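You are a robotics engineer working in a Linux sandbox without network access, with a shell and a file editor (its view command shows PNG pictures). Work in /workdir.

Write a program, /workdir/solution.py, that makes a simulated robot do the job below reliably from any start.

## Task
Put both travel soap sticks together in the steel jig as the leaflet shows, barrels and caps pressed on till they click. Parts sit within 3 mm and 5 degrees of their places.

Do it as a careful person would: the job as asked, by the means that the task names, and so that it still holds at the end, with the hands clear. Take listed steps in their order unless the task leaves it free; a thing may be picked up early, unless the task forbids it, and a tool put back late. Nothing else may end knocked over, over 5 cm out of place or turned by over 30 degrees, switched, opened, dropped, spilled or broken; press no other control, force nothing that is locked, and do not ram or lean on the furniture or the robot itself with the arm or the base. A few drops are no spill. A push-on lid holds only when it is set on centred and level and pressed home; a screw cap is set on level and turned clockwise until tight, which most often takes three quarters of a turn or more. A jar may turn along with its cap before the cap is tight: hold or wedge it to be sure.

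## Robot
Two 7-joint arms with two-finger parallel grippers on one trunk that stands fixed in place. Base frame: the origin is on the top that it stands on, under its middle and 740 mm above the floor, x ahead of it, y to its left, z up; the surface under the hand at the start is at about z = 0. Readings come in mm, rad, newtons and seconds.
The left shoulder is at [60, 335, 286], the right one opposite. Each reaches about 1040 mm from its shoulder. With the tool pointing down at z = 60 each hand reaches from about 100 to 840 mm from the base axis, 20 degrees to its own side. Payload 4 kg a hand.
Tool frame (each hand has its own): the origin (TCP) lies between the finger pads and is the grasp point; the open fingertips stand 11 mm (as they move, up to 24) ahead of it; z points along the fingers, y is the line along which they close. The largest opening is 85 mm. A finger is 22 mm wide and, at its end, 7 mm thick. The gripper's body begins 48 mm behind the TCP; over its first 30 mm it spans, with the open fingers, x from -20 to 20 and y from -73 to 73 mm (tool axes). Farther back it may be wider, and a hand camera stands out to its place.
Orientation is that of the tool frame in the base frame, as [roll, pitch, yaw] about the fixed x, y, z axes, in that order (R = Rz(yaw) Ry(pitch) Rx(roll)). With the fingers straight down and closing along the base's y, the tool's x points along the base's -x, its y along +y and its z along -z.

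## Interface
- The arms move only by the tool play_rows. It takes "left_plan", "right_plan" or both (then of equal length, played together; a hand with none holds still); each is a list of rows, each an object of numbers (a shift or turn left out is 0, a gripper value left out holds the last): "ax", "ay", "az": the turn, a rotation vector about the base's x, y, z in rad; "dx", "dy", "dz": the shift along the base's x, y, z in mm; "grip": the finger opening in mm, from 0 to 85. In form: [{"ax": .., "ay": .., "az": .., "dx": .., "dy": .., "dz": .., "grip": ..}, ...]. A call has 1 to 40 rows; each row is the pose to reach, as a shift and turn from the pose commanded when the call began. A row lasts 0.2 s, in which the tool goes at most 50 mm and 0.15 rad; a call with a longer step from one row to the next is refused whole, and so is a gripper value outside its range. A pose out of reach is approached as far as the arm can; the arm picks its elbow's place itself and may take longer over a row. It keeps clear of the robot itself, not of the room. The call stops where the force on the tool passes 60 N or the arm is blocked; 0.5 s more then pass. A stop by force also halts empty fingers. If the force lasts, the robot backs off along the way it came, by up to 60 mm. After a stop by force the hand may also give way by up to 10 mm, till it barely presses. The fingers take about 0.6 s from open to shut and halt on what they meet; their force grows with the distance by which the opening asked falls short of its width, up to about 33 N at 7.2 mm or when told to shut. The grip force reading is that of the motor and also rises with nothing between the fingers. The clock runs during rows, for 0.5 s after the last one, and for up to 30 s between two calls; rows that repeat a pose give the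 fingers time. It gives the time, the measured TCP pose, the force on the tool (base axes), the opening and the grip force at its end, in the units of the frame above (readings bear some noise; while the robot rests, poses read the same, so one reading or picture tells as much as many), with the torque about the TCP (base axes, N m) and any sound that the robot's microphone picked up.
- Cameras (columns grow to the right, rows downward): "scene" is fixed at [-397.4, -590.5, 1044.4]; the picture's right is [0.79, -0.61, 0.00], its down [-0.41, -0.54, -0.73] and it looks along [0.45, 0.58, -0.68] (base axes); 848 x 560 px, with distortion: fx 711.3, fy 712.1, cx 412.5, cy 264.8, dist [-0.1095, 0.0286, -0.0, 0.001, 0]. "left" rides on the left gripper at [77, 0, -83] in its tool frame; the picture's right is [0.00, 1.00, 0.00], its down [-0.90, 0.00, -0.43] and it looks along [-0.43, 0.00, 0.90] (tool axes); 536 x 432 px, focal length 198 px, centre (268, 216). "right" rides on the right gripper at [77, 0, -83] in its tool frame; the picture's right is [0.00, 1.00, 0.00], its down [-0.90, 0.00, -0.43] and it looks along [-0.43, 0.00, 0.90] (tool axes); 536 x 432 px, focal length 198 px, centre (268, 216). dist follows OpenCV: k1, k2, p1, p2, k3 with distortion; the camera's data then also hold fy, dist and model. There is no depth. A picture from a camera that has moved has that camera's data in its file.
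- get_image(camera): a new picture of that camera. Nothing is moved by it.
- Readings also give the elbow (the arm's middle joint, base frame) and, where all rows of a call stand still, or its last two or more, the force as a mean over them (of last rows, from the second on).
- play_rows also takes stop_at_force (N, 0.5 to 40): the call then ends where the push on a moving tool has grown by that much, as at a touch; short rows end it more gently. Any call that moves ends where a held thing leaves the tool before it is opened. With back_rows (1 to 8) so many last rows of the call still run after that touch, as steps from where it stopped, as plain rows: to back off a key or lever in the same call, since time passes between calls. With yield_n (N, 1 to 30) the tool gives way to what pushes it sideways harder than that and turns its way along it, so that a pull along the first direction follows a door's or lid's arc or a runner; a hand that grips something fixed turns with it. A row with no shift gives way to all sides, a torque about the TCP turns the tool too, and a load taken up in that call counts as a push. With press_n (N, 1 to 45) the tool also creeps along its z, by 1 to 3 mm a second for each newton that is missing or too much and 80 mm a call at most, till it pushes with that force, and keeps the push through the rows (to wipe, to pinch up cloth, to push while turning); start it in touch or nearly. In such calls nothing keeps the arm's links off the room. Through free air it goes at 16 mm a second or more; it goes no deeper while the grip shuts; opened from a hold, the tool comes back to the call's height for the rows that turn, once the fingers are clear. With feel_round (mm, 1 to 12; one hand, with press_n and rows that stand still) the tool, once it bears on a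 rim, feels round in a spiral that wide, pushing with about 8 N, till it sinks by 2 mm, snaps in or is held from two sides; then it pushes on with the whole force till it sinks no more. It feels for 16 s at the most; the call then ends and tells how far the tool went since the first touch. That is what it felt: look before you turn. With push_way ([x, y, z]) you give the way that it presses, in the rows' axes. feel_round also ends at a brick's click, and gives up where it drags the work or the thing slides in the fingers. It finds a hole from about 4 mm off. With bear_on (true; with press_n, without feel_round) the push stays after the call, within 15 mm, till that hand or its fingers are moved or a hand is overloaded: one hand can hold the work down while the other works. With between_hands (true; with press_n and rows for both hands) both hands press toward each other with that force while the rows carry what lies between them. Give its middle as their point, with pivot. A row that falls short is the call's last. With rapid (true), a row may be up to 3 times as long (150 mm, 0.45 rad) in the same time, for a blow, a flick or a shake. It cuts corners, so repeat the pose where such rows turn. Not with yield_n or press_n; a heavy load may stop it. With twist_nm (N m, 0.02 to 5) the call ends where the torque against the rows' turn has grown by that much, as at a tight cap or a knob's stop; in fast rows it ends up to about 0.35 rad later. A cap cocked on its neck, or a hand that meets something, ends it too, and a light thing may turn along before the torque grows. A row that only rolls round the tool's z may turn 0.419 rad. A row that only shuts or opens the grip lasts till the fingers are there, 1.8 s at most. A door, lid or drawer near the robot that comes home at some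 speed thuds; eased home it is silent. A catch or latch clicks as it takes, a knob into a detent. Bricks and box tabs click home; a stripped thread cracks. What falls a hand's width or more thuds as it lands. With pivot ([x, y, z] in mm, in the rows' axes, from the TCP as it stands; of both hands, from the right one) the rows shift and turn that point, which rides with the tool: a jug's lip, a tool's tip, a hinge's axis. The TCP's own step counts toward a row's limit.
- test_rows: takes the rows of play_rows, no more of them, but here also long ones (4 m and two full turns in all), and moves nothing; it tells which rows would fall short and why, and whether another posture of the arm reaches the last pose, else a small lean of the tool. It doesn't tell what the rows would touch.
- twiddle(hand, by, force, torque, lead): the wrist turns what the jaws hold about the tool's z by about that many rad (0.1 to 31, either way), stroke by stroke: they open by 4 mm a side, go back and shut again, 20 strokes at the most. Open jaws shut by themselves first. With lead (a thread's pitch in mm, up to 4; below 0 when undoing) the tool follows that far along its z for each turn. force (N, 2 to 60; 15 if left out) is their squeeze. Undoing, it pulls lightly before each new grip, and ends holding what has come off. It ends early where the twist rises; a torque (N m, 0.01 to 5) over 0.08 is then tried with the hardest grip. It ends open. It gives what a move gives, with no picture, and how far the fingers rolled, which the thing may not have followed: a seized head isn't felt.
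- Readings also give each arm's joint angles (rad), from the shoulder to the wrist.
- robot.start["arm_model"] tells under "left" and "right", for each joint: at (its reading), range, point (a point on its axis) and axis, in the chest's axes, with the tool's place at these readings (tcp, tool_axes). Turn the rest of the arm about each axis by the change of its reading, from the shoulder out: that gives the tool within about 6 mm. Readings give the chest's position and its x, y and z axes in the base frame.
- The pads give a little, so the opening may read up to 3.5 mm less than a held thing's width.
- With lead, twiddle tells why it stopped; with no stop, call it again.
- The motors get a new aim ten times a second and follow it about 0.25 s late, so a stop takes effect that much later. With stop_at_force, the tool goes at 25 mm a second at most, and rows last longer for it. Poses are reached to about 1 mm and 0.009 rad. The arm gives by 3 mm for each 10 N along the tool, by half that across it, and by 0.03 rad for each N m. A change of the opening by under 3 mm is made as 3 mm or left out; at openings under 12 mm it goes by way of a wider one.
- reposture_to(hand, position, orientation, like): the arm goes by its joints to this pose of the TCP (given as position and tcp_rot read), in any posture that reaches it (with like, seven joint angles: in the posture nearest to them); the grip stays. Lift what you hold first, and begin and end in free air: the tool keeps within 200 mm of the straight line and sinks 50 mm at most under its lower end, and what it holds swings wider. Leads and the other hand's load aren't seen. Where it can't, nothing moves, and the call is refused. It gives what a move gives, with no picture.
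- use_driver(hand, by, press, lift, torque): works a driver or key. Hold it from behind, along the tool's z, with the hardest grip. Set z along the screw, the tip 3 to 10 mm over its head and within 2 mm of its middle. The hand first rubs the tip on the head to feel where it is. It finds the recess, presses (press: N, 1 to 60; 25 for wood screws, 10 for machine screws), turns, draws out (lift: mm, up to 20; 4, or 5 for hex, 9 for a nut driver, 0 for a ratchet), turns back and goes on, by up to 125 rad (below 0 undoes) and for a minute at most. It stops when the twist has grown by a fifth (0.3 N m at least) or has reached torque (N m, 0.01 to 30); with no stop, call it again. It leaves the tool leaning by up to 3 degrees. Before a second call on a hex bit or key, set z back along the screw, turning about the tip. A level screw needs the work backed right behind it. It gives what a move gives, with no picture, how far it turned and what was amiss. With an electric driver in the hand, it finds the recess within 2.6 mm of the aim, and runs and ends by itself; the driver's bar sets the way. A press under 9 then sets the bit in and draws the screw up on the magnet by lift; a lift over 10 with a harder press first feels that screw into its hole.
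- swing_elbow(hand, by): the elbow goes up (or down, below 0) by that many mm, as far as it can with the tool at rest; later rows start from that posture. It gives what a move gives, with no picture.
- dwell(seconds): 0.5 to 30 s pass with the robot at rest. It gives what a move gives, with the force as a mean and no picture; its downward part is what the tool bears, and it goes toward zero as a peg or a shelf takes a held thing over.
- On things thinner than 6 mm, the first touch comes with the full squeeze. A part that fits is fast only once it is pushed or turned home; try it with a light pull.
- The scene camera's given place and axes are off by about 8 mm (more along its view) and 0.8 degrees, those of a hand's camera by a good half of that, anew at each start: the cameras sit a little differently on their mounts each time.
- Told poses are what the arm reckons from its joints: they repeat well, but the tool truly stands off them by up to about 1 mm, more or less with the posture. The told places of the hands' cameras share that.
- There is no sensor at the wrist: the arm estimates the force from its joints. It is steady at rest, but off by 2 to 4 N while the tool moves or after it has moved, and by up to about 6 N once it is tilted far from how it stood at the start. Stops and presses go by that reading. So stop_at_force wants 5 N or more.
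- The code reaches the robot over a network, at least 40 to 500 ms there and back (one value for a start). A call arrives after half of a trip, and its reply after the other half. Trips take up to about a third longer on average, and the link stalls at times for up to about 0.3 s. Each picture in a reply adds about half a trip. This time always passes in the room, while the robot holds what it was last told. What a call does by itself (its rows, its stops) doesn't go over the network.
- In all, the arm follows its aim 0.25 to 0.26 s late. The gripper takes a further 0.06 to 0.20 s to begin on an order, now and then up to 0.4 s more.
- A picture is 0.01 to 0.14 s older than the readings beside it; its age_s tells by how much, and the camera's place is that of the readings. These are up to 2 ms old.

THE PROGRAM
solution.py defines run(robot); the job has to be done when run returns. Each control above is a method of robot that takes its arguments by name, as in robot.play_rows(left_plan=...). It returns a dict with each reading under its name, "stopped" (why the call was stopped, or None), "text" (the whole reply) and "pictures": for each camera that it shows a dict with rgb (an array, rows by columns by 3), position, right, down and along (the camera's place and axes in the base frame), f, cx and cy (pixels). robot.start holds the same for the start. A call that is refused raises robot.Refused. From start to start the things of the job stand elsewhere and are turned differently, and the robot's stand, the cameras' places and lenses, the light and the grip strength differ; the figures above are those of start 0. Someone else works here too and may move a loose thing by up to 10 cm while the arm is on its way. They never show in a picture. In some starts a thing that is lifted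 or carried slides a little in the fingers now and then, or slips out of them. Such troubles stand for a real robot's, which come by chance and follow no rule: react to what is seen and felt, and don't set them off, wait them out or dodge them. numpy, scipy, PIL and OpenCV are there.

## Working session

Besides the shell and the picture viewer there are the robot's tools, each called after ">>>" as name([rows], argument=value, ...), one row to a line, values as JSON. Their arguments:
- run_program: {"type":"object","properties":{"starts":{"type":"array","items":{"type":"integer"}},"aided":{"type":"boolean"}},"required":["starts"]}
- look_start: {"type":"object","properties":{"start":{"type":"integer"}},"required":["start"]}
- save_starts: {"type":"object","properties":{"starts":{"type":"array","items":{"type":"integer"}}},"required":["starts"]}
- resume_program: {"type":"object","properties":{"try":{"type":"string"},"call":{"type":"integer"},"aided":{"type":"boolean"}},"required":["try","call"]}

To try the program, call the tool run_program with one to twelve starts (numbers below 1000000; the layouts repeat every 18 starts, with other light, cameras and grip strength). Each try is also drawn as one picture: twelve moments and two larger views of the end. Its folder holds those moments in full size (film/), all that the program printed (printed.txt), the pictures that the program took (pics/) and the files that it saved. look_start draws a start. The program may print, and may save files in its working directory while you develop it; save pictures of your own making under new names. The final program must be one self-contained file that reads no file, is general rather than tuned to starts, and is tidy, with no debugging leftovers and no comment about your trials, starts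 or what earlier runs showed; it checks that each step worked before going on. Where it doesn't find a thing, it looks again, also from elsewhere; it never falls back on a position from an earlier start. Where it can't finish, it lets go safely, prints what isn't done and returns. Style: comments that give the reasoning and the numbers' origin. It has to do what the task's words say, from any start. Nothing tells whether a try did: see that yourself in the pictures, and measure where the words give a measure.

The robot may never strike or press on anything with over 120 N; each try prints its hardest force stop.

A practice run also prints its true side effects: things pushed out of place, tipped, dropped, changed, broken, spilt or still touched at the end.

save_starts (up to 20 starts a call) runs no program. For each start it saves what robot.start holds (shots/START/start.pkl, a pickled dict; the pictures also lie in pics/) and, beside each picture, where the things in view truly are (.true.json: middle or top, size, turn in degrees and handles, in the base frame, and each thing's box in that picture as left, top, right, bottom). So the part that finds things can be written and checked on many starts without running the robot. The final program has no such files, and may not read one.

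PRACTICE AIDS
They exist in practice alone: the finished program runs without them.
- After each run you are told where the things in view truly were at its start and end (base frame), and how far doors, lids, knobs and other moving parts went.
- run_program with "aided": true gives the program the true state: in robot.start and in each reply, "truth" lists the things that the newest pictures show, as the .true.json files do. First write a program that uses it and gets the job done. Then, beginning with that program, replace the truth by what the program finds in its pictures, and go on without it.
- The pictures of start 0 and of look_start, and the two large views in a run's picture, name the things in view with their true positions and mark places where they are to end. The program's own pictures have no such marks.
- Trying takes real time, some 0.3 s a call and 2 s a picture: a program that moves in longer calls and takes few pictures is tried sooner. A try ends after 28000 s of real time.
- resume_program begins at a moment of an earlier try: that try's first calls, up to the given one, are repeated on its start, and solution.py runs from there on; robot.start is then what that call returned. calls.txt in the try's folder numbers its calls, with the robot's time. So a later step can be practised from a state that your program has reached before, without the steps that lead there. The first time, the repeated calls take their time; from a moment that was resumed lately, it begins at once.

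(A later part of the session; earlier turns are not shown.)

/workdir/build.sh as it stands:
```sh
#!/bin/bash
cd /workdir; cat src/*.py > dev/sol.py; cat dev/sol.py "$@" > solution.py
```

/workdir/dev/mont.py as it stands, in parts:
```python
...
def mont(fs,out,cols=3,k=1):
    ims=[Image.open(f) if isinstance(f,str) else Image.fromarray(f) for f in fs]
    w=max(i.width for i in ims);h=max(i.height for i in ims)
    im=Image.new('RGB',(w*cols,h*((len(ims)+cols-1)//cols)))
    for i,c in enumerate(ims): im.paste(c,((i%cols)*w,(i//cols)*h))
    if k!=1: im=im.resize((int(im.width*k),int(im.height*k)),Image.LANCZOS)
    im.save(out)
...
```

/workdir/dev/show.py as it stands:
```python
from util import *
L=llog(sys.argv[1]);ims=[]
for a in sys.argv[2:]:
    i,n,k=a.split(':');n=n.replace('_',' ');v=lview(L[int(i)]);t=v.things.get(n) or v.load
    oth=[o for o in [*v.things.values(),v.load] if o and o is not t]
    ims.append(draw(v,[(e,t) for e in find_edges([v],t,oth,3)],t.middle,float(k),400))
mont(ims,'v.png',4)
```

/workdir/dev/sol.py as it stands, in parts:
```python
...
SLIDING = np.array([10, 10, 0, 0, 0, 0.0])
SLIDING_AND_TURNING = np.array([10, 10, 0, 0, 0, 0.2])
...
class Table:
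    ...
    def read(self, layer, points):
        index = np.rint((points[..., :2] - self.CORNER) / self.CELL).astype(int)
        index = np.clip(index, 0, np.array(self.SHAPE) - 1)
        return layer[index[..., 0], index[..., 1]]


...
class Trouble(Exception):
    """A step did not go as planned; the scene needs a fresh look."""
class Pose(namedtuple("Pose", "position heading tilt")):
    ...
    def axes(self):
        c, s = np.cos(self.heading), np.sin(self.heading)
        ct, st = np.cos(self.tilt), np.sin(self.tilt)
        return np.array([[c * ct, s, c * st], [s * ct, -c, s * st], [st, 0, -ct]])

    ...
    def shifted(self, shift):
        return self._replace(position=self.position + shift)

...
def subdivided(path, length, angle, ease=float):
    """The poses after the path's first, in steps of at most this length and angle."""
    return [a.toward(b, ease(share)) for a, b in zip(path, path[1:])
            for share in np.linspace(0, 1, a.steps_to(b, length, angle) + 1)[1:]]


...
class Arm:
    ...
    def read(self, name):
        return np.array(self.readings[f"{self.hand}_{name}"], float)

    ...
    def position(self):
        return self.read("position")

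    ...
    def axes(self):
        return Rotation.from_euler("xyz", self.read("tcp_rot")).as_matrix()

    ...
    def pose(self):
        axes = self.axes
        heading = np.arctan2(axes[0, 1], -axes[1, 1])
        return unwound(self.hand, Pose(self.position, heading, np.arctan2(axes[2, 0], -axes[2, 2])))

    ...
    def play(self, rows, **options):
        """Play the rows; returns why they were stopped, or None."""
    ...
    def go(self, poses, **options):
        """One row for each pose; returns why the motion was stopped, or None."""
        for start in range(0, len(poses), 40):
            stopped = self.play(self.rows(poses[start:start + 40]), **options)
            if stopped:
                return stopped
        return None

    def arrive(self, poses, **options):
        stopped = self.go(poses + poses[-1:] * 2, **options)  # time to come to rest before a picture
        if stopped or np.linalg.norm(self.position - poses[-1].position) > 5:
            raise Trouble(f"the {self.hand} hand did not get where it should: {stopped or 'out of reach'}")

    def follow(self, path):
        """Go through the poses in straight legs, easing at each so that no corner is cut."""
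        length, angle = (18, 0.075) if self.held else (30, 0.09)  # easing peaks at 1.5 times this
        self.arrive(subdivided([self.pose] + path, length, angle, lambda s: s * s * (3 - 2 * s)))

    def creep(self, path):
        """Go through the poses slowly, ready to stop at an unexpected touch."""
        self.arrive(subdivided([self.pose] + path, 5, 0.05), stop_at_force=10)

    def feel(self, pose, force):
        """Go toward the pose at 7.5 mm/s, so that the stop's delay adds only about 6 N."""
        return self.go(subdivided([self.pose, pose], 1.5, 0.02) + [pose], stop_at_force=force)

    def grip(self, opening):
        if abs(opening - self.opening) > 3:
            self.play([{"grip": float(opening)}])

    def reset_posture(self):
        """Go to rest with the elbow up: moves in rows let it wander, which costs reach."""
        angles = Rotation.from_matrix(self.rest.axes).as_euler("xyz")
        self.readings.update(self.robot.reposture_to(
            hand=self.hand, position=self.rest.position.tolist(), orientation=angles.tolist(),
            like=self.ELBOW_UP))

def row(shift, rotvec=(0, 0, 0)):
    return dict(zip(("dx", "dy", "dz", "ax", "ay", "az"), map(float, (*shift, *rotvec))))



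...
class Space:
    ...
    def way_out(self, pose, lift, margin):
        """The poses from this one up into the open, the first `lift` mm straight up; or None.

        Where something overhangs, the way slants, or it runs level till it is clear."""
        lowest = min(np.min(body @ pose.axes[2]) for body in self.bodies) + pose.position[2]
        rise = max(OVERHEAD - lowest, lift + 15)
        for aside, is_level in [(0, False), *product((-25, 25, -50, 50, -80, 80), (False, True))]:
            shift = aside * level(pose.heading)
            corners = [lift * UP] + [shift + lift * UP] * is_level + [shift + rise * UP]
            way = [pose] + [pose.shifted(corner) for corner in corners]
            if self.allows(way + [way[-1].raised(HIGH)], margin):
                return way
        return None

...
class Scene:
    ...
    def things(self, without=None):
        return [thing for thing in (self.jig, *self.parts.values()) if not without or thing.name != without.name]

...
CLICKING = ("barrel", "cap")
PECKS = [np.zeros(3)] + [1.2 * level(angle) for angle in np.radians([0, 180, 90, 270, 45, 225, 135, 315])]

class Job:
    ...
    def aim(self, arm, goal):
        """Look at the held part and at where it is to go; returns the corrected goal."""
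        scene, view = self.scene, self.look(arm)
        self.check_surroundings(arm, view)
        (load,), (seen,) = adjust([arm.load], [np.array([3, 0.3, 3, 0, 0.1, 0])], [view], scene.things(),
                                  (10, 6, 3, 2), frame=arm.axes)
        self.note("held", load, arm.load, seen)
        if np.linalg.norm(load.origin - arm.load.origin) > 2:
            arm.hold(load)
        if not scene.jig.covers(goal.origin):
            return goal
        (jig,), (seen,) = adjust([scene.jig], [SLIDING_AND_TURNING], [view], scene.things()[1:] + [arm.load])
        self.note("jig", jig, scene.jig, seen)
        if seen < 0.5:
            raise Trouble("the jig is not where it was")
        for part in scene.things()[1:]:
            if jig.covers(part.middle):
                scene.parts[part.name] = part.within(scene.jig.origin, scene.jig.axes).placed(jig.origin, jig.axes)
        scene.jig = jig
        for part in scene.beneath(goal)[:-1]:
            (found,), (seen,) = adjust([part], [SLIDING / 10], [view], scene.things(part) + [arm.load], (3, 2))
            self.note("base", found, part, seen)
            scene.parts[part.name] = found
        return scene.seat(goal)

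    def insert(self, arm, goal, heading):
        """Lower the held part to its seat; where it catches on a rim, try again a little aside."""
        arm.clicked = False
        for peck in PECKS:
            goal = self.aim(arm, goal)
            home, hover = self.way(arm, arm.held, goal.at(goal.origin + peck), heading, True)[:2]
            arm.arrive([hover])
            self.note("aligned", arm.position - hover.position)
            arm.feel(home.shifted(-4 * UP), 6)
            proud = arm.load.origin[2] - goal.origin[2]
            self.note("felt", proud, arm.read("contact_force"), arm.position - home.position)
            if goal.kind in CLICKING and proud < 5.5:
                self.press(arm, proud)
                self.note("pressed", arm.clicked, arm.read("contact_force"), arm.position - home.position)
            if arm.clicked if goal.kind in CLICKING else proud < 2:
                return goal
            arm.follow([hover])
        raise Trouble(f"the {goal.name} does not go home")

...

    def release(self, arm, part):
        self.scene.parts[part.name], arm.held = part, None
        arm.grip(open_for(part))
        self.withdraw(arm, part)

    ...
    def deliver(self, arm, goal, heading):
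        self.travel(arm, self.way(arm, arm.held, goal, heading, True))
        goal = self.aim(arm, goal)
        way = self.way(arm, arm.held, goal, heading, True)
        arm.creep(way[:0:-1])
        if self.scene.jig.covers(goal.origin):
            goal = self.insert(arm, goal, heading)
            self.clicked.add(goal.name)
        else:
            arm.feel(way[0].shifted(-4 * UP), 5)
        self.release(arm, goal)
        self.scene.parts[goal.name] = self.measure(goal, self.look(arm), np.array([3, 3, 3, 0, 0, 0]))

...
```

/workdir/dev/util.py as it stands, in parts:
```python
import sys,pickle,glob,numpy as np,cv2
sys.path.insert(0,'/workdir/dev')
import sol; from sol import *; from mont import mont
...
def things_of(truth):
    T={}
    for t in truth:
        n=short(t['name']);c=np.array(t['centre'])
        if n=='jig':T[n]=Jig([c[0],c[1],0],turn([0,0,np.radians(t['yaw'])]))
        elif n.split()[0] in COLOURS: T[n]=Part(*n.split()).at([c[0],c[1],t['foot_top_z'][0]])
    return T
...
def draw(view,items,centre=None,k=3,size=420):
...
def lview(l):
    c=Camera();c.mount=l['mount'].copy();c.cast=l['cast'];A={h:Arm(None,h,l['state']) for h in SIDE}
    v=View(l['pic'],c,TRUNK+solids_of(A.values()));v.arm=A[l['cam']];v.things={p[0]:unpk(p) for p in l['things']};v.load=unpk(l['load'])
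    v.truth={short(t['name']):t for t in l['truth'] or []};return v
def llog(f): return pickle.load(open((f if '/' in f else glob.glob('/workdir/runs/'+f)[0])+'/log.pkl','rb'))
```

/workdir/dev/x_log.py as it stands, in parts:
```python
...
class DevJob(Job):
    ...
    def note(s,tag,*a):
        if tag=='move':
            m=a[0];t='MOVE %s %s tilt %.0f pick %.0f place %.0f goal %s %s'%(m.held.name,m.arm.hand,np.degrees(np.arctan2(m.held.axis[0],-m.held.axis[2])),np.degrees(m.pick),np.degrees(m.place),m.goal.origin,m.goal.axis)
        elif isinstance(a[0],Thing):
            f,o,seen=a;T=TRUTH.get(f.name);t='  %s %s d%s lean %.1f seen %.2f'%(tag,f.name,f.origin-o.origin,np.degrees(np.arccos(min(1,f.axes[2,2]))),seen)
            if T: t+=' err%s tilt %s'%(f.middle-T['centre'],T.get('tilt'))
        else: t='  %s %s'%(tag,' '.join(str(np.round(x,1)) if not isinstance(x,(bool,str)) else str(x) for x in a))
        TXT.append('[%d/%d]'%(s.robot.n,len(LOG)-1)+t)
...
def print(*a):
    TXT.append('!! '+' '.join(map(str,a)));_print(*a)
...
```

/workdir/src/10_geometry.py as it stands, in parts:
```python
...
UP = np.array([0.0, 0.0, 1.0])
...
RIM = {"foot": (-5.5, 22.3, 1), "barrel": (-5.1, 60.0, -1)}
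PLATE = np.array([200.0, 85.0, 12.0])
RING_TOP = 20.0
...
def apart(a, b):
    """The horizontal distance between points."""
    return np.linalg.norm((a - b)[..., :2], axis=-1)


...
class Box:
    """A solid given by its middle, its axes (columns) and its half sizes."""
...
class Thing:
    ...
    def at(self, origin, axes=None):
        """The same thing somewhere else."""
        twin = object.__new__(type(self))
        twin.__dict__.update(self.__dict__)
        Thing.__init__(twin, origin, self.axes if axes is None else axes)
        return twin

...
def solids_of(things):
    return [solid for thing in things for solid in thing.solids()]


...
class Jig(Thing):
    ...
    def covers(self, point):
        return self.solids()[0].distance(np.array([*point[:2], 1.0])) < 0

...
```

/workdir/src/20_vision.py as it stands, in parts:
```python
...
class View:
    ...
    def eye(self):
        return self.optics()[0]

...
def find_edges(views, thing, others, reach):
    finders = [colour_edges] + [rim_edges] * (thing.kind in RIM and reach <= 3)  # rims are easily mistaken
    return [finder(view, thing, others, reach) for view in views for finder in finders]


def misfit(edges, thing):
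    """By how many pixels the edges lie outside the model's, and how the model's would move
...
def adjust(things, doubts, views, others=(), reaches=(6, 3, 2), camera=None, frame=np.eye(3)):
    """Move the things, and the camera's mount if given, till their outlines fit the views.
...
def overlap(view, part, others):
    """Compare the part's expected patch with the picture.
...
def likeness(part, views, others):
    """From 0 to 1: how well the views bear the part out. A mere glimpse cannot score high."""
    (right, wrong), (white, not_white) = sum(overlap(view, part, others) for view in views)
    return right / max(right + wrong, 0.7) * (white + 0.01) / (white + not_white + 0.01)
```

View /workdir/v.png

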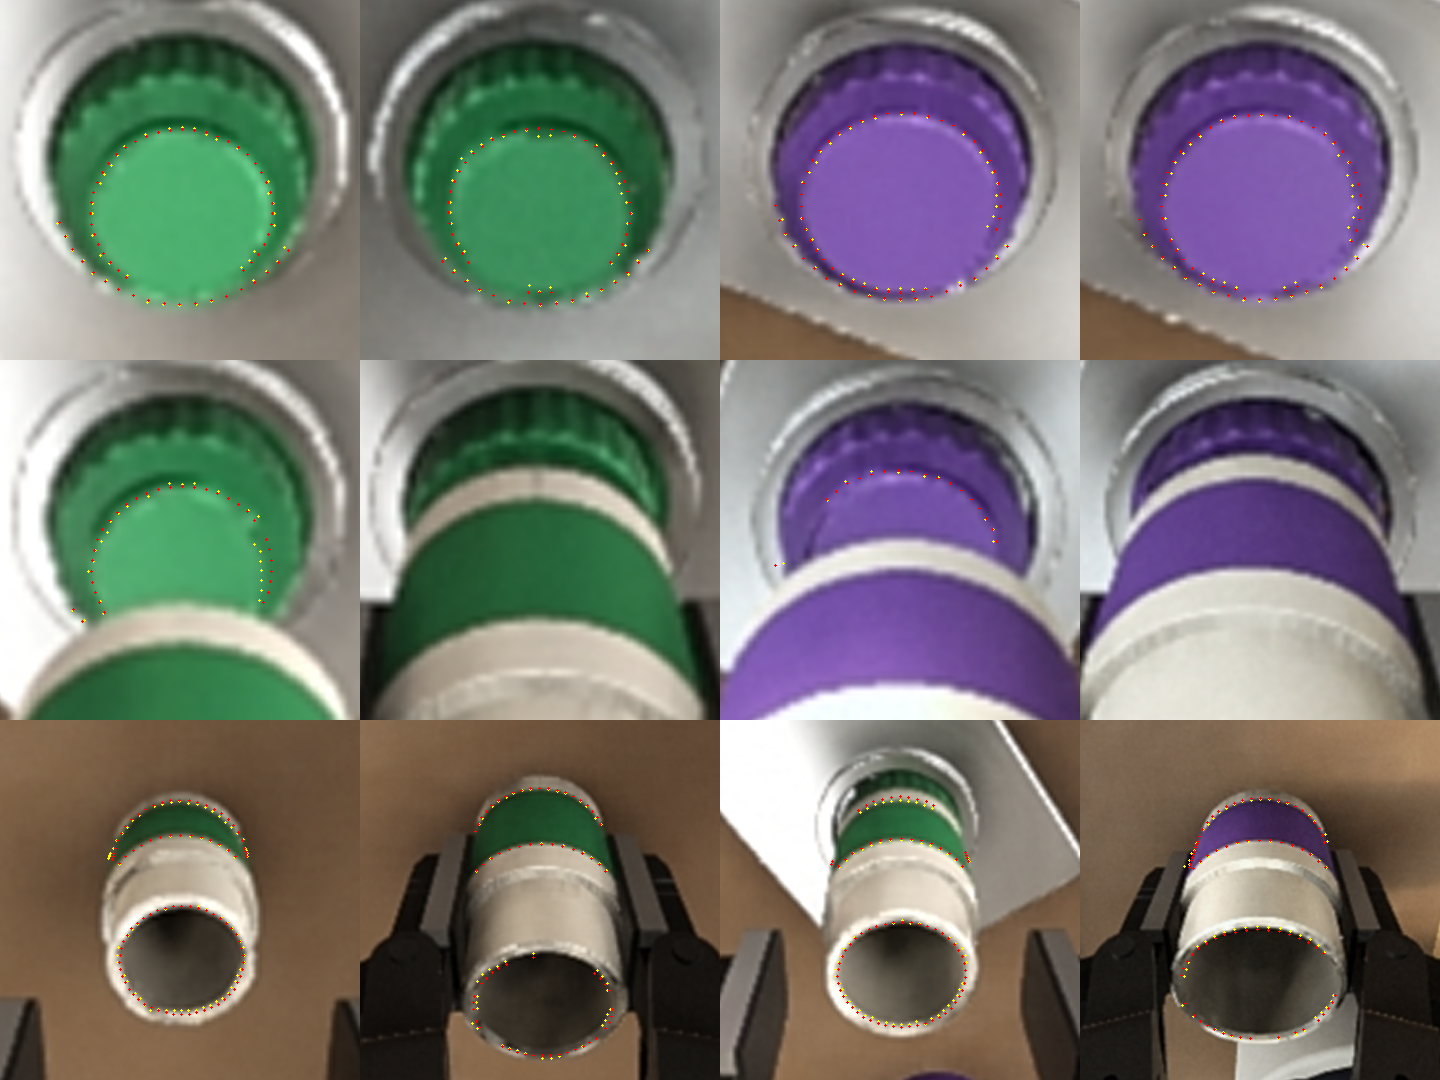

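```bash
cd /workdir && cat > dev/t.py <<'E'
from util import *
L=llog('011_start2')
for cam in ('right','left'):
    idx=[i for i,l in enumerate(L) if l['cam']==cam and i<48]
    V=[lview(L[i]) for i in idx];c=V[-1].camera
    for v in V:v.camera=c
    T0=lview(L[10]).things;jig=T0['jig'];static=[T0[n] for n in ('green stick','purple stick','green cap','purple cap')]
    for v in V: v.screens=v.screens+solids_of([t for t in [*(v.things or T0).values(),v.load] if t and t.kind in('foot','barrel')])
    for h in (10,12,13,14,15):
      for inset in (0,.5,1):
        sh=list(Jig.shape);sh[0]=Box(h/2*UP,np.eye(3),(100-inset,42.5-inset,h/2));sh[1]=Box(h*UP,np.eye(3),(100-inset,42.5-inset,.01),'grey')
        j=jig.at(jig.origin);j.shape=sh
        R,s=adjust([j]+static,[SLIDING_AND_TURNING]+[SLIDING]*4,V,(),(3,2),c)
        e=np.concatenate([misfit(e,R[0])[0] for e in find_edges(V,R[0],R[1:],2)])
        print(cam,h,inset,'%.3f %.3f'%(np.mean(np.abs(e)),np.median(e)),R[0].origin,c.mount*[1,1,1,100,100,100,100])
E
python3 dev/t.py;  python3 dev/show.py 011_start2 12:jig:1.6 13:jig:1 14:jig:1.6 46:jig:1.6
```

```text
right 10 0 0.470 0.249 [170.54 -33.9    0.  ] [-2.79  1.48 -5.05 -0.69 -0.53 -0.04  0.02]
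right 10 0.5 0.679 0.545 [170.67 -33.64   0.  ] [-2.77  1.79 -4.83 -0.62 -0.52 -0.03  0.05]
right 10 1 0.986 0.679 [171.15 -32.96   0.  ] [-2.83  1.75 -5.03 -0.63 -0.51 -0.05  0.  ]
right 12 0 0.276 0.027 [170.85 -33.98   0.  ] [-2.88  1.55 -5.64 -0.69 -0.53 -0.02 -0.01]
right 12 0.5 0.362 0.282 [171.06 -33.97   0.  ] [-2.7   1.76 -5.07 -0.64 -0.54 -0.    0.03]
right 12 1 0.627 0.537 [171.46 -33.56   0.  ] [-2.59  1.84 -4.86 -0.61 -0.56 -0.01 -0.  ]
right 13 0 0.301 -0.066 [171.01 -33.97   0.  ] [-2.97  1.62 -5.99 -0.68 -0.52 -0.02 -0.03]
right 13 0.5 0.328 0.184 [171.19 -33.92   0.  ] [-2.74  1.85 -5.45 -0.62 -0.54  0.01  0.  ]
right 13 1 0.526 0.407 [171.57 -33.71   0.  ] [-2.57  1.92 -5.04 -0.6  -0.57 -0.   -0.01]
right 14 0 0.409 -0.161 [171.22 -34.1    0.  ] [-2.99  1.76 -6.22 -0.65 -0.52 -0.01 -0.03]
right 14 0.5 0.359 0.101 [171.36 -33.95   0.  ] [-2.76  2.01 -5.81 -0.58 -0.54  0.02  0.01]
right 14 1 0.508 0.368 [171.64 -33.7    0.  ] [-2.57  1.99 -5.24 -0.58 -0.56  0.02 -0.05]
right 15 0 0.583 -0.272 [171.44 -34.33   0.  ] [-2.94  1.81 -6.19 -0.64 -0.52 -0.01 -0.05]
right 15 0.5 0.446 0.019 [171.54 -34.12   0.  ] [-2.74  2.28 -6.13 -0.51 -0.55  0.02  0.08]
right 15 1 0.535 0.264 [171.75 -33.82   0.  ] [-2.53  2.18 -5.26 -0.54 -0.57  0.03 -0.06]
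left 10 0 0.574 0.303 [170.4  -32.32   0.  ] [1.66 0.44 0.07 0.19 0.38 0.11 0.5 ]
left 10 0.5 0.734 0.528 [170.44 -32.16   0.  ] [1.63 0.69 0.15 0.23 0.38 0.16 0.58]
left 10 1 0.955 0.735 [171.3  -32.25   0.  ] [ 1.48  0.7  -0.07  0.23  0.4   0.11  0.57]
left 12 0 0.364 0.131 [170.46 -32.23   0.  ] [1.55 0.44 0.1  0.2  0.4  0.14 0.22]
left 12 0.5 0.502 0.390 [170.4  -32.19   0.  ] [1.56 0.94 0.25 0.32 0.39 0.14 0.37]
left 12 1 0.731 0.588 [170.22 -32.08   0.  ] [1.66 1.64 0.52 0.47 0.38 0.2  0.49]
left 13 0 0.350 0.098 [170.53 -32.32   0.  ] [ 1.47  0.54 -0.29  0.23  0.41  0.13  0.15]
left 13 0.5 0.469 0.316 [170.5 -32.3   0. ] [1.49 0.93 0.15 0.32 0.4  0.12 0.22]
left 13 1 0.675 0.460 [170.34 -32.22   0.  ] [1.6  1.54 0.62 0.45 0.4  0.17 0.31]
left 14 0 0.405 0.001 [170.62 -32.45   0.  ] [ 1.55  0.54 -0.56  0.21  0.39  0.14  0.04]
left 14 0.5 0.494 0.225 [170.56 -32.52   0.  ] [ 1.51  0.79 -0.12  0.27  0.4   0.12  0.09]
left 14 1 0.668 0.421 [170.45 -32.44   0.  ] [1.66 1.31 0.46 0.38 0.38 0.15 0.13]
left 15 0 0.550 -0.055 [170.84 -32.36   0.  ] [ 1.59  0.6  -0.37  0.21  0.41  0.17 -0.08]
left 15 0.5 0.565 0.108 [170.72 -32.69   0.  ] [ 1.48  0.63 -0.19  0.22  0.42  0.14 -0.03]
left 15 1 0.717 0.344 [170.58 -32.72   0.  ] [1.65 1.11 0.29 0.33 0.38 0.16 0.03]
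```

View /workdir/v.png

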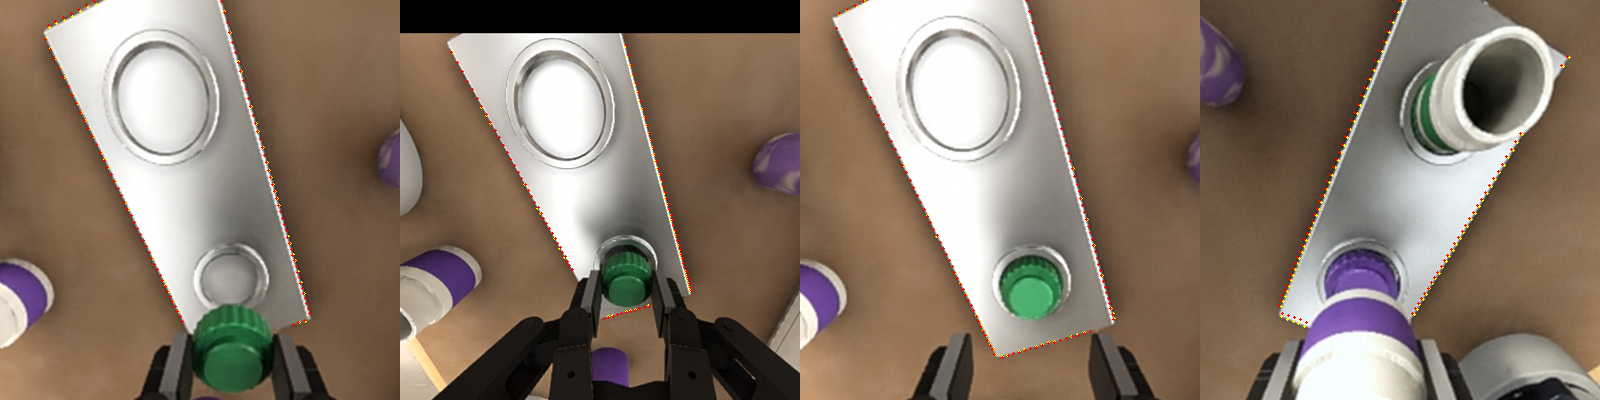

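```bash
cd /workdir && python3 - <<'E'
def sub(f,*pairs):
    p='/workdir/src/'+f;s=open(p).read()
    for a,b in pairs:
        assert a in s,a
        s=s.replace(a,b)
    open(p,'w').write(s)
open('/workdir/dev/ed.py','w').write('''def sub(f,*pairs):
    import glob
    p=glob.glob('/workdir/src/'+f+'*')[0] if '/' not in f else f;s=open(p).read()
    for pr in pairs:
        if len(pr)==2:
            a,b=pr;assert a in s,a;s=s.replace(a,b)
        else:
            a,e,b=pr;i=s.index(a);j=s.index(e,i+1) if e else len(s);s=s[:i]+b+s[j:]
    open(p,'w').write(s)
''')
import sys;sys.path.insert(0,'/workdir/dev')
from ed import sub
sub('10',("[200.0, 85.0, 12.0])","[200.0, 85.0, 13.0])  # to the middle of its chamfer"))
sub('40',("    def feel(","    def grip(",'''    def feel(self, pose, force):
        """Push toward the pose till the force has grown by this much, then take the load off.

        At 7.5 mm/s the stop's delay adds only about 6 N."""
        if not self.go(subdivided([self.pose, pose], 1.5, 0.02) + [pose], stop_at_force=force):
            self.play([row(self.position - pose.position)])

    def give(self, force):
        """Where to aim, from a touch, for this force straight down. The arm gives by 0.3 mm/N
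        along the tool and by half that across it."""
        along = self.axes[:, 2]
        return -0.15 * force * (UP + along * along[2])

'''))
sub('50',("lift + 15)","lift + 45)  # from there the camera sees past the load"),
("""        for aside, is_level in [(0, False), *product((-25, 25, -50, 50, -80, 80), (False, True))]:
""","""        options = [(0, False), *product((-25, 25, -50, 50, -80, 80), (False, True))]
        # A tilt that brings the camera over the load is made up for by backing away.
        for aside, is_level in sorted(options, key=lambda option: abs(option[0] + 60 * max(pose.tilt, 0))):
"""))
sub('70',("[SLIDING / 10]","[SLIDING / 5]"),("    def insert(","    def release(",'''    def approach(self, arm, goal, heading):
        """Bring the held part to just above the goal; returns the pose that would set it there."""
        way = self.way(arm, arm.held, goal, heading, True)
        arm.creep(way[:0:-1])
        if apart(arm.position, way[1].position) > 0.3:
            arm.arrive(way[1:2])
        self.note("aligned", arm.position - way[1].position)
        return way[0]

    def insert(self, arm, goal, heading):
        """Lower the held part to its seat; where it catches on a rim, try again a little aside."""
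        arm.clicked = False
        for peck in PECKS:
            goal = self.aim(arm, goal)
            home = self.approach(arm, goal.at(goal.origin + peck), heading)
            arm.feel(home.shifted(-2.5 * UP), 12)
            proud = arm.position[2] - home.position[2]
            self.note("felt", arm.read("contact_force"), arm.position - home.position)
            if goal.kind in CLICKING and proud < 8:
                arm.feel(arm.pose.shifted(arm.give(28) - proud * UP), 30)
                self.note("pressed", arm.clicked, arm.read("contact_force"), arm.position - home.position)
            if arm.clicked if goal.kind in CLICKING else proud < 2.5:
                return goal
            arm.follow(self.way(arm, arm.held, goal, heading, True)[1:])
        raise Trouble(f"the {goal.name} does not go home")

'''),("        goal = self.aim(arm, goal)\n        way = self.way","        self.release(",'''        if self.scene.jig.covers(goal.origin):
            goal = self.insert(arm, goal, heading)
            self.clicked.add(goal.name)
        else:
            arm.feel(self.approach(arm, self.aim(arm, goal), heading).shifted(-2.5 * UP), 5)
'''),("np.array([3, 3, 3, 0, 0, 0]))","SLIDING / 5, (3, 2))"),("PECKS = [np.zeros(3)] +","PECKS = [np.zeros(3)] * 2 +"))
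sub('/workdir/dev/x_log.py',("[-700:]","[-400:]"))
E
./build.sh dev/x_log.py
```

```text
(no output)
```

>>> run_program(starts=[2,0,1,16], aided=true)

```text
start 2: the program ran to its end; ended at 362 s after 165 calls; force stops 0; side effects: stick large barrel is still touched; picture: runs/012_start2/film.png
truly, at the start (base frame, mm): steel jig middle [171.0, -33.0, 10.0], turned -70.0 degrees; purple case foot middle [163.0, 237.0, 12.0], turned 87.0 degrees; purple soap stick middle [292.0, -11.0, 35.0], turned -50.0 degrees; green case foot middle [90.0, 116.0, 12.0], turned 6.0 degrees; green soap stick middle [142.0, -309.0, 35.0], turned -7.0 degrees; purple case barrel middle [40.0, -95.0, 30.0], turned -11.0 degrees; purple case cap middle [170.0, -218.0, 20.0], turned 13.0 degrees; green case barrel middle [257.0, 193.0, 30.0], turned 58.0 degrees; green case cap middle [318.0, 268.0, 20.0], turned -123.0 degrees; soap stick leaflet middle [445.0, -36.0, 133.0], turned -94.0 degrees
truly, at the end (base frame, mm): steel jig middle [171.0, -33.0, 10.0], turned -70.0 degrees; purple case foot middle [154.0, 16.0, 26.0], turned 79.0 degrees; purple soap stick middle [292.0, -11.0, 35.0], turned -50.0 degrees; green case foot middle [189.0, -81.0, 26.0], turned 6.0 degrees; green soap stick middle [142.0, -309.0, 35.0], turned -7.0 degrees; purple case barrel middle [156.0, 14.0, 119.0], turned -12.0 degrees; purple case cap middle [170.0, -218.0, 20.0], turned 13.0 degrees; green case barrel middle [189.0, -81.0, 61.0], turned 57.0 degrees; green case cap middle [318.0, 268.0, 20.0], turned -123.0 degrees; soap stick leaflet middle [445.0, -36.0, 133.0], turned -94.0 degrees
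the green barrel is not where it should be
the green barrel is not where it was
uring handling of the above exception, another exception occurred:

Traceback (most recent call last):
  File "solution.py", line 1426, in run
    try: DevJob(Rec(robot)).work()
         ~~~~~~~~~~~~~~~~~~~~~~~^^
  File "solution.py", line 1381, in work
    self.recover(part)
    ~~~~~~~~~~~~^^^^^^
  File "solution.py", line 1364, in recover
    raise RuntimeError("holding")
RuntimeError: holding

start 0: the program ran to its end; ended at 454 s after 229 calls; force stops 0; side effects: none; picture: runs/012_start0/film.png
truly, at the start (base frame, mm): steel jig middle [113.0, 115.0, 10.0], turned 0.0 degrees; purple soap stick middle [236.0, 10.0, 35.0], turned -55.0 degrees; green case foot middle [222.0, -121.0, 12.0], turned 158.0 degrees; green soap stick middle [58.0, -131.0, 35.0], turned 19.0 degrees; purple case barrel middle [131.0, 239.0, 30.0], turned -101.0 degrees; purple case cap middle [114.0, 2.0, 20.0], turned -1.0 degrees; green case barrel middle [305.0, 100.0, 30.0], turned 22.0 degrees; green case cap middle [297.0, 373.0, 20.0], turned 24.0 degrees; soap stick leaflet middle [487.0, 82.0, 133.0], turned -93.0 degrees
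truly, at the end (base frame, mm): steel jig middle [113.0, 115.0, 10.0], turned 0.0 degrees; purple case foot middle [61.0, 116.0, 26.0], turned 19.0 degrees; purple soap stick middle [61.0, 116.0, 72.0], turned -55.0 degrees; green case foot middle [166.0, 115.0, 26.0], turned 157.0 degrees; purple case barrel middle [61.0, 116.0, 61.0], turned -62.0 degrees; purple case cap middle [61.0, 116.0, 93.0], turned -1.0 degrees; green case barrel middle [166.0, 115.0, 61.0], turned 20.0 degrees; green case cap middle [166.0, 115.0, 93.0], turned -1.0 degrees

start 1: the program ran to its end; ended at 408 s after 182 calls; force stops 0; side effects: stick small soap is still touched; picture: runs/012_start1/film.png
truly, at the start (base frame, mm): steel jig middle [65.0, 173.0, 10.0], turned -177.0 degrees; purple case foot middle [339.0, 34.0, 12.0], turned -38.0 degrees; purple soap stick middle [225.0, 230.0, 35.0], turned 85.0 degrees; green case foot middle [137.0, -86.0, 12.0], turned -160.0 degrees; green soap stick middle [273.0, -217.0, 35.0], turned -89.0 degrees; purple case barrel middle [212.0, -120.0, 30.0], turned -3.0 degrees; purple case cap middle [286.0, -147.0, 20.0], turned 33.0 degrees; green case barrel middle [10.0, -213.0, 30.0], turned 173.0 degrees; green case cap middle [249.0, -26.0, 20.0], turned 170.0 degrees; soap stick leaflet middle [516.0, -78.0, 133.0], turned -85.0 degrees
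truly, at the end (base frame, mm): steel jig middle [65.0, 173.0, 10.0], turned -177.0 degrees; purple case foot middle [118.0, 176.0, 26.0], turned -54.0 degrees; purple soap stick middle [225.0, 230.0, 35.0], turned 85.0 degrees; green case foot middle [13.0, 170.0, 26.0], turned -158.0 degrees; green soap stick middle [13.0, 169.0, 176.0], turned -104.0 degrees; purple case barrel middle [118.0, 176.0, 61.0], turned 88.0 degrees; purple case cap middle [286.0, -147.0, 20.0], turned 33.0 degrees; green case barrel middle [13.0, 170.0, 61.0], turned 55.0 degrees; green case cap middle [249.0, -26.0, 20.0], turned 170.0 degrees
the purple barrel was not found
the purple barrel is not where it was
uring handling of the above exception, another exception occurred:

Traceback (most recent call last):
  File "solution.py", line 1426, in run
    try: DevJob(Rec(robot)).work()
         ~~~~~~~~~~~~~~~~~~~~~~~^^
  File "solution.py", line 1381, in work
    self.recover(part)
    ~~~~~~~~~~~~^^^^^^
  File "solution.py", line 1364, in recover
    raise RuntimeError("holding")
RuntimeError: holding

start 16: the program ran to its end; ended at 655 s after 315 calls; force stops 0; side effects: none; picture: runs/012_start16/film.png
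truly, at the start (base frame, mm): steel jig middle [106.0, 185.0, 10.0], turned 157.0 degrees; purple case foot middle [285.0, 320.0, 12.0], turned 54.0 degrees; purple soap stick middle [317.0, 139.0, 35.0], turned 86.0 degrees; green case foot middle [326.0, 56.0, 12.0], turned -106.0 degrees; green soap stick middle [74.0, -27.0, 35.0], turned 10.0 degrees; purple case barrel middle [131.0, -80.0, 30.0], turned 164.0 degrees; purple case cap middle [364.0, -26.0, 20.0], turned -16.0 degrees; green case barrel middle [352.0, 261.0, 30.0], turned 170.0 degrees; green case cap middle [246.0, 435.0, 20.0], turned -156.0 degrees; soap stick leaflet middle [524.0, 66.0, 133.0], turned -92.0 degrees
truly, at the end (base frame, mm): steel jig middle [106.0, 185.0, 10.0], turned 157.0 degrees; purple case foot middle [155.0, 165.0, 26.0], turned 59.0 degrees; purple soap stick middle [317.0, 139.0, 35.0], turned 86.0 degrees; green case foot middle [58.0, 206.0, 26.0], turned 118.0 degrees; green soap stick middle [74.0, -27.0, 35.0], turned 10.0 degrees; purple case barrel middle [128.0, 30.0, 23.0], turned -169.0 degrees; purple case cap middle [364.0, -26.0, 20.0], turned -16.0 degrees; green case barrel middle [58.0, 206.0, 61.0], turned 171.0 degrees; green case cap middle [246.0, 435.0, 20.0], turned -156.0 degrees
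the fingers missed the purple foot
the purple barrel slipped out of the fingers
the purple barrel was not found
the purple barrel was not found
the purple barrel was not found
```

```bash
cd /workdir; grep -E "MOVE|felt|pressed|#|!!" runs/012_start0/notes.txt | cut -c1-200; echo; grep -B3 -A1 -m2 '!!' runs/012_start2/notes.txt | cut -c1-200; echo;  grep -B4 -m2 '!!' runs/012_start1/notes.txt | cut -c1-200; echo; grep -B5 -A2 -m2 '!!' runs/012_start16/notes.txt | cut -c1-200
```

```text
[40/9]MOVE green foot right tilt 0 pick 45 place 45 goal [165.4 114.4  14. ] [0. 0. 1.]
[55/12]  felt [ 0.5 -2.5  1.2] [-0.3  0.2 -0.1]
[63/13]MOVE purple foot left tilt -30 pick 45 place 0 goal [ 61.3 114.   14. ] [0. 0. 1.]
[79/16]  felt [-2.4  0.  -0.6] [ 0.3 -0.3  0.3]
[88/17]MOVE green barrel right tilt 0 pick 60 place 60 goal [165.4 113.9  31. ] [0. 0. 1.]
[101/20]  felt [ 0.7 -1.6  0.5] [-0.7  0.2  3.2]
  #102 play_rows None ['heard: snap']
[103/20]  pressed True [ 0.7 -2.2  2.6] [-0.8  1.7 -0.4]
[111/21]MOVE purple barrel right tilt -10 pick -15 place 15 goal [ 60.1 114.   31. ] [0. 0. 1.]
[125/24]  felt [ 1.2 -0.7 -0.1] [0.3 0.7 3.6]
  #126 play_rows None ['heard: snap']
[127/24]  pressed True [0.7 0.  1.6] [ 0.8  1.  -0. ]
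[135/25]MOVE green stick left tilt 0 pick -90 place -90 goal [165.2 115.9  37.3] [0. 0. 1.]
[151/28]  felt [-0.7  1.6  1. ] [ 0.3 -0.7 -0.1]
[159/29]MOVE purple stick right tilt 0 pick 60 place 60 goal [ 60.7 116.6  37.3] [0. 0. 1.]
[174/32]  felt [0.7 0.6 0.7] [ 0.6 -0.7 -0.5]
[182/33]MOVE green cap left tilt -10 pick 15 place -15 goal [165.6 115.9  73. ] [0. 0. 1.]
[197/36]  felt [-0.2  0.8  2.5] [-0.1  0.  -2.3]
  #198 play_rows None ['heard: snap']
[199/36]  pressed True [-0.9  0.7  3.1] [-1.6 -0.3 -4.1]
[207/37]MOVE purple cap right tilt -10 pick 15 place 15 goal [ 60.8 115.8  73. ] [0. 0. 1.]
[221/40]  felt [ 0.1 -2.2  1.7] [0.5 1.  1.4]
  #222 play_rows None ['heard: snap']
[223/40]  pressed True [-1.1 -3.1  4. ] [ 0.7  1.  -0.1]

[81/17]  measure purple foot d[0.6 0.5 0. ] lean 0.0 seen 1.00 err[ 0.5 -1.  -0.3] tilt 0
[86/17]MOVE green barrel right tilt 0 pick 75 place 75 goal [189.1 -81.7  31. ] [0. 0. 1.]
[90/18]  measure green barrel d[0. 0. 0.] lean 0.0 seen 0.00 err[58.8  6.5  0. ] tilt 0
!! the green barrel is not where it should be
[130/28]MOVE green barrel right tilt 0 pick 105 place 105 goal [189.3 -82.   31. ] [0. 0. 1.]
--
[158/33]  measure purple barrel d[-0.5  1.3  0. ] lean 0.0 seen 0.90 err[-0.9  1.3  0. ] tilt 0
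[160/33]  width 44.1
[161/34]  measure purple barrel d[-1.1  0.3  0. ] lean 0.0 seen 0.95 err[-1.   1.6  0. ] tilt 0
!! the green barrel is not where it was
!! uring handling of the above exception, another exception occurred:

[104/20]  felt [ 0.1  1.4 -1.1] [0.5 0.  6.8]
  #105 play_rows stopped in row 11 (left hand): the force on the tool changed by as much as was asked; the commanded pose now lies on the row's line, as far along as the tool got ['heard: snap']
[105/20]  pressed True [2.5 1.  1.2] [ 0.4 -1.3  0.6]
[108/21]  measure green barrel d[-0.2 -0.1  0. ] lean 0.0 seen 0.91 err[-2.1  0.5  0. ] tilt 0
!! the purple barrel was not found
--
[171/35]MOVE green stick right tilt 0 pick 30 place 15 goal [ 13.  168.9  37.3] [0. 0. 1.]
[175/36]  measure green stick d[-0.1 -0.5  0. ] lean 0.0 seen 0.98 err[-0.5 -0.3  0. ] tilt 0
[177/36]  width 23.1
[178/37]  measure green stick d[ 0.4 -0.4  0. ] lean 0.0 seen 0.96 err[-0.1 -0.7  0. ] tilt 1
!! the purple barrel is not where it was

[61/12]  felt [-0.1  2.5  3. ] [-2.1  1.1 -1.9]
[64/13]  measure green foot d[-0.2 -0.5  0. ] lean 0.0 seen 1.00 err[-0.7 -1.9 -0.3] tilt 0
[69/13]MOVE purple foot right tilt 0 pick 90 place 90 goal [153.4 163.2  14. ] [0. 0. 1.]
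[73/14]  measure purple foot d[2.4 0.7 0. ] lean 0.0 seen 0.99 err[-1.2 -0.9 -0.3] tilt 0
[75/14]  width 0.0
!! the fingers missed the purple foot
[116/24]MOVE purple foot right tilt 0 pick 90 place 105 goal [152.4 162.9  14. ] [0. 0. 1.]
[119/25]  measure purple foot d[2.3 0.7 0. ] lean 0.0 seen 0.97 err[-0.6 -1.  -0.3] tilt 0
--
[163/32]MOVE purple barrel right tilt 0 pick 90 place 90 goal [152.6 164.5  31. ] [0. 0. 1.]
[168/33]  measure purple barrel d[ 1.4 -0.5  0. ] lean 0.0 seen 0.93 err[ 0.1 -1.6  0. ] tilt 0
[170/33]  width 43.5
[171/34]  measure purple barrel d[1.1 0.  0. ] lean 0.0 seen 0.80 err[ 0.2 -0.5  0. ] tilt 0
  #174 play_rows stopped in row 7 (right hand): the held thing left the tool; the commanded pose is now the measured one []
!! the purple barrel slipped out of the fingers
!! the purple barrel was not found
!! the purple barrel was not found
```

```bash
cd /workdir && grep -A8 "MOVE green cap" runs/012_start0/notes.txt | cut -c1-200; cat > dev/t.py <<'E'
from util import *
ims=[]
for f,i,n in [('012_start2',-1,'green barrel'),('012_start1',-1,'purple barrel')]:
    v=lview(llog(f)[i]);t=v.things[n];oth=[o for o in [*v.things.values(),v.load] if o and o is not t]
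    print(overlap(v,t,oth),t.middle,v.truth[n]['centre'],v.eye)
    ims.append(draw(v,[(e,t) for e in find_edges([v],t,oth,3)],None,1))
L=llog('012_start0')
for i in (35,36):
    v=lview(L[i]);t=v.load or v.things['green cap'];ims.append(draw(v,[(e,t) for e in find_edges([v],t,[o for o in v.things.values() if o is not t],6)],t.middle,3,432))
L=llog('012_start1');V=[lview(l) for l in L[:10]];v=lview(L[10])
for w,l in zip(V,L): w.camera.mount=[m for m in L[10:] if m['cam']==l['cam']][0]['mount']
T=things_of(L[10]['truth']);t=T['purple barrel'];(t,),s=adjust([t],[SLIDING],V,[T['jig']]);print(s,likeness(t,V,[T['jig']]),likeness(t,V,list(v.things.values())))
for w in V: print(overlap(w,t,[T['jig']]).ravel())
ims+=[V[6].rgb.astype('u1'),V[8].rgb.astype('u1')]
mont(ims,'v.png',3)
E
python3 dev/t.py
```

```text
[182/33]MOVE green cap left tilt -10 pick 15 place -15 goal [165.6 115.9  73. ] [0. 0. 1.]
[186/34]  measure green cap d[1.3 0.3 0. ] lean 0.0 seen 1.00 err[ 1.2 -0.5  0. ] tilt 0
[188/34]  width 35.6
[189/35]  measure green cap d[-0.3 -0.3  0. ] lean 0.0 seen 0.98 err[0.9 0.2 0. ] tilt 0
[193/36]  held green cap d[-0.8  0.4 -0.2] lean 1.1 seen 0.98 err[ 0.  -0.7 -0.2] tilt 0
[193/36]  jig jig d[ 0.  -0.1  0. ] lean 0.0 seen 1.00 err[ 0.2 -0.5  3. ] tilt 0
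[193/36]  base green foot d[0. 0. 0.] lean 0.0 seen 0.00 err[ 1.1 -0.4 -0.4] tilt 0
[193/36]  base green barrel d[-0.1 -0.2  0. ] lean 0.0 seen 1.00 err[-0.4 -0.8 -0. ] tilt 1
[193/36]  base green stick d[0.4 0.5 0. ] lean 0.0 seen 0.82 err[ 0.2 -1.3  0.3] tilt 0
[[0.02 0.45]
 [1.91 0.09]] [189.71 -81.99  61.  ] [189.0, -81.0, 61.0] [153.32 -58.48 208.87]
[[0.   0.67]
 [2.   0.  ]] [117.6  175.67  61.  ] [118.0, 176.0, 61.0] [ 86.51 188.18 309.55]
[np.float64(0.8076923076923077)] 0.5334491019503457 0.599665510767298
[0.32 0.03 0.1  0.04]
[0.45 0.1  1.9  0.1 ]
[0.   0.13 1.35 0.65]
[0.37 0.13 1.95 0.05]
[0.67 0.51 1.13 0.07]
[0.11 0.01 0.03 0.02]
[0.   0.04 1.14 0.86]
[0.36 0.07 1.76 0.24]
[0.   0.   1.21 0.79]
[0.28 0.19 1.59 0.41]
```

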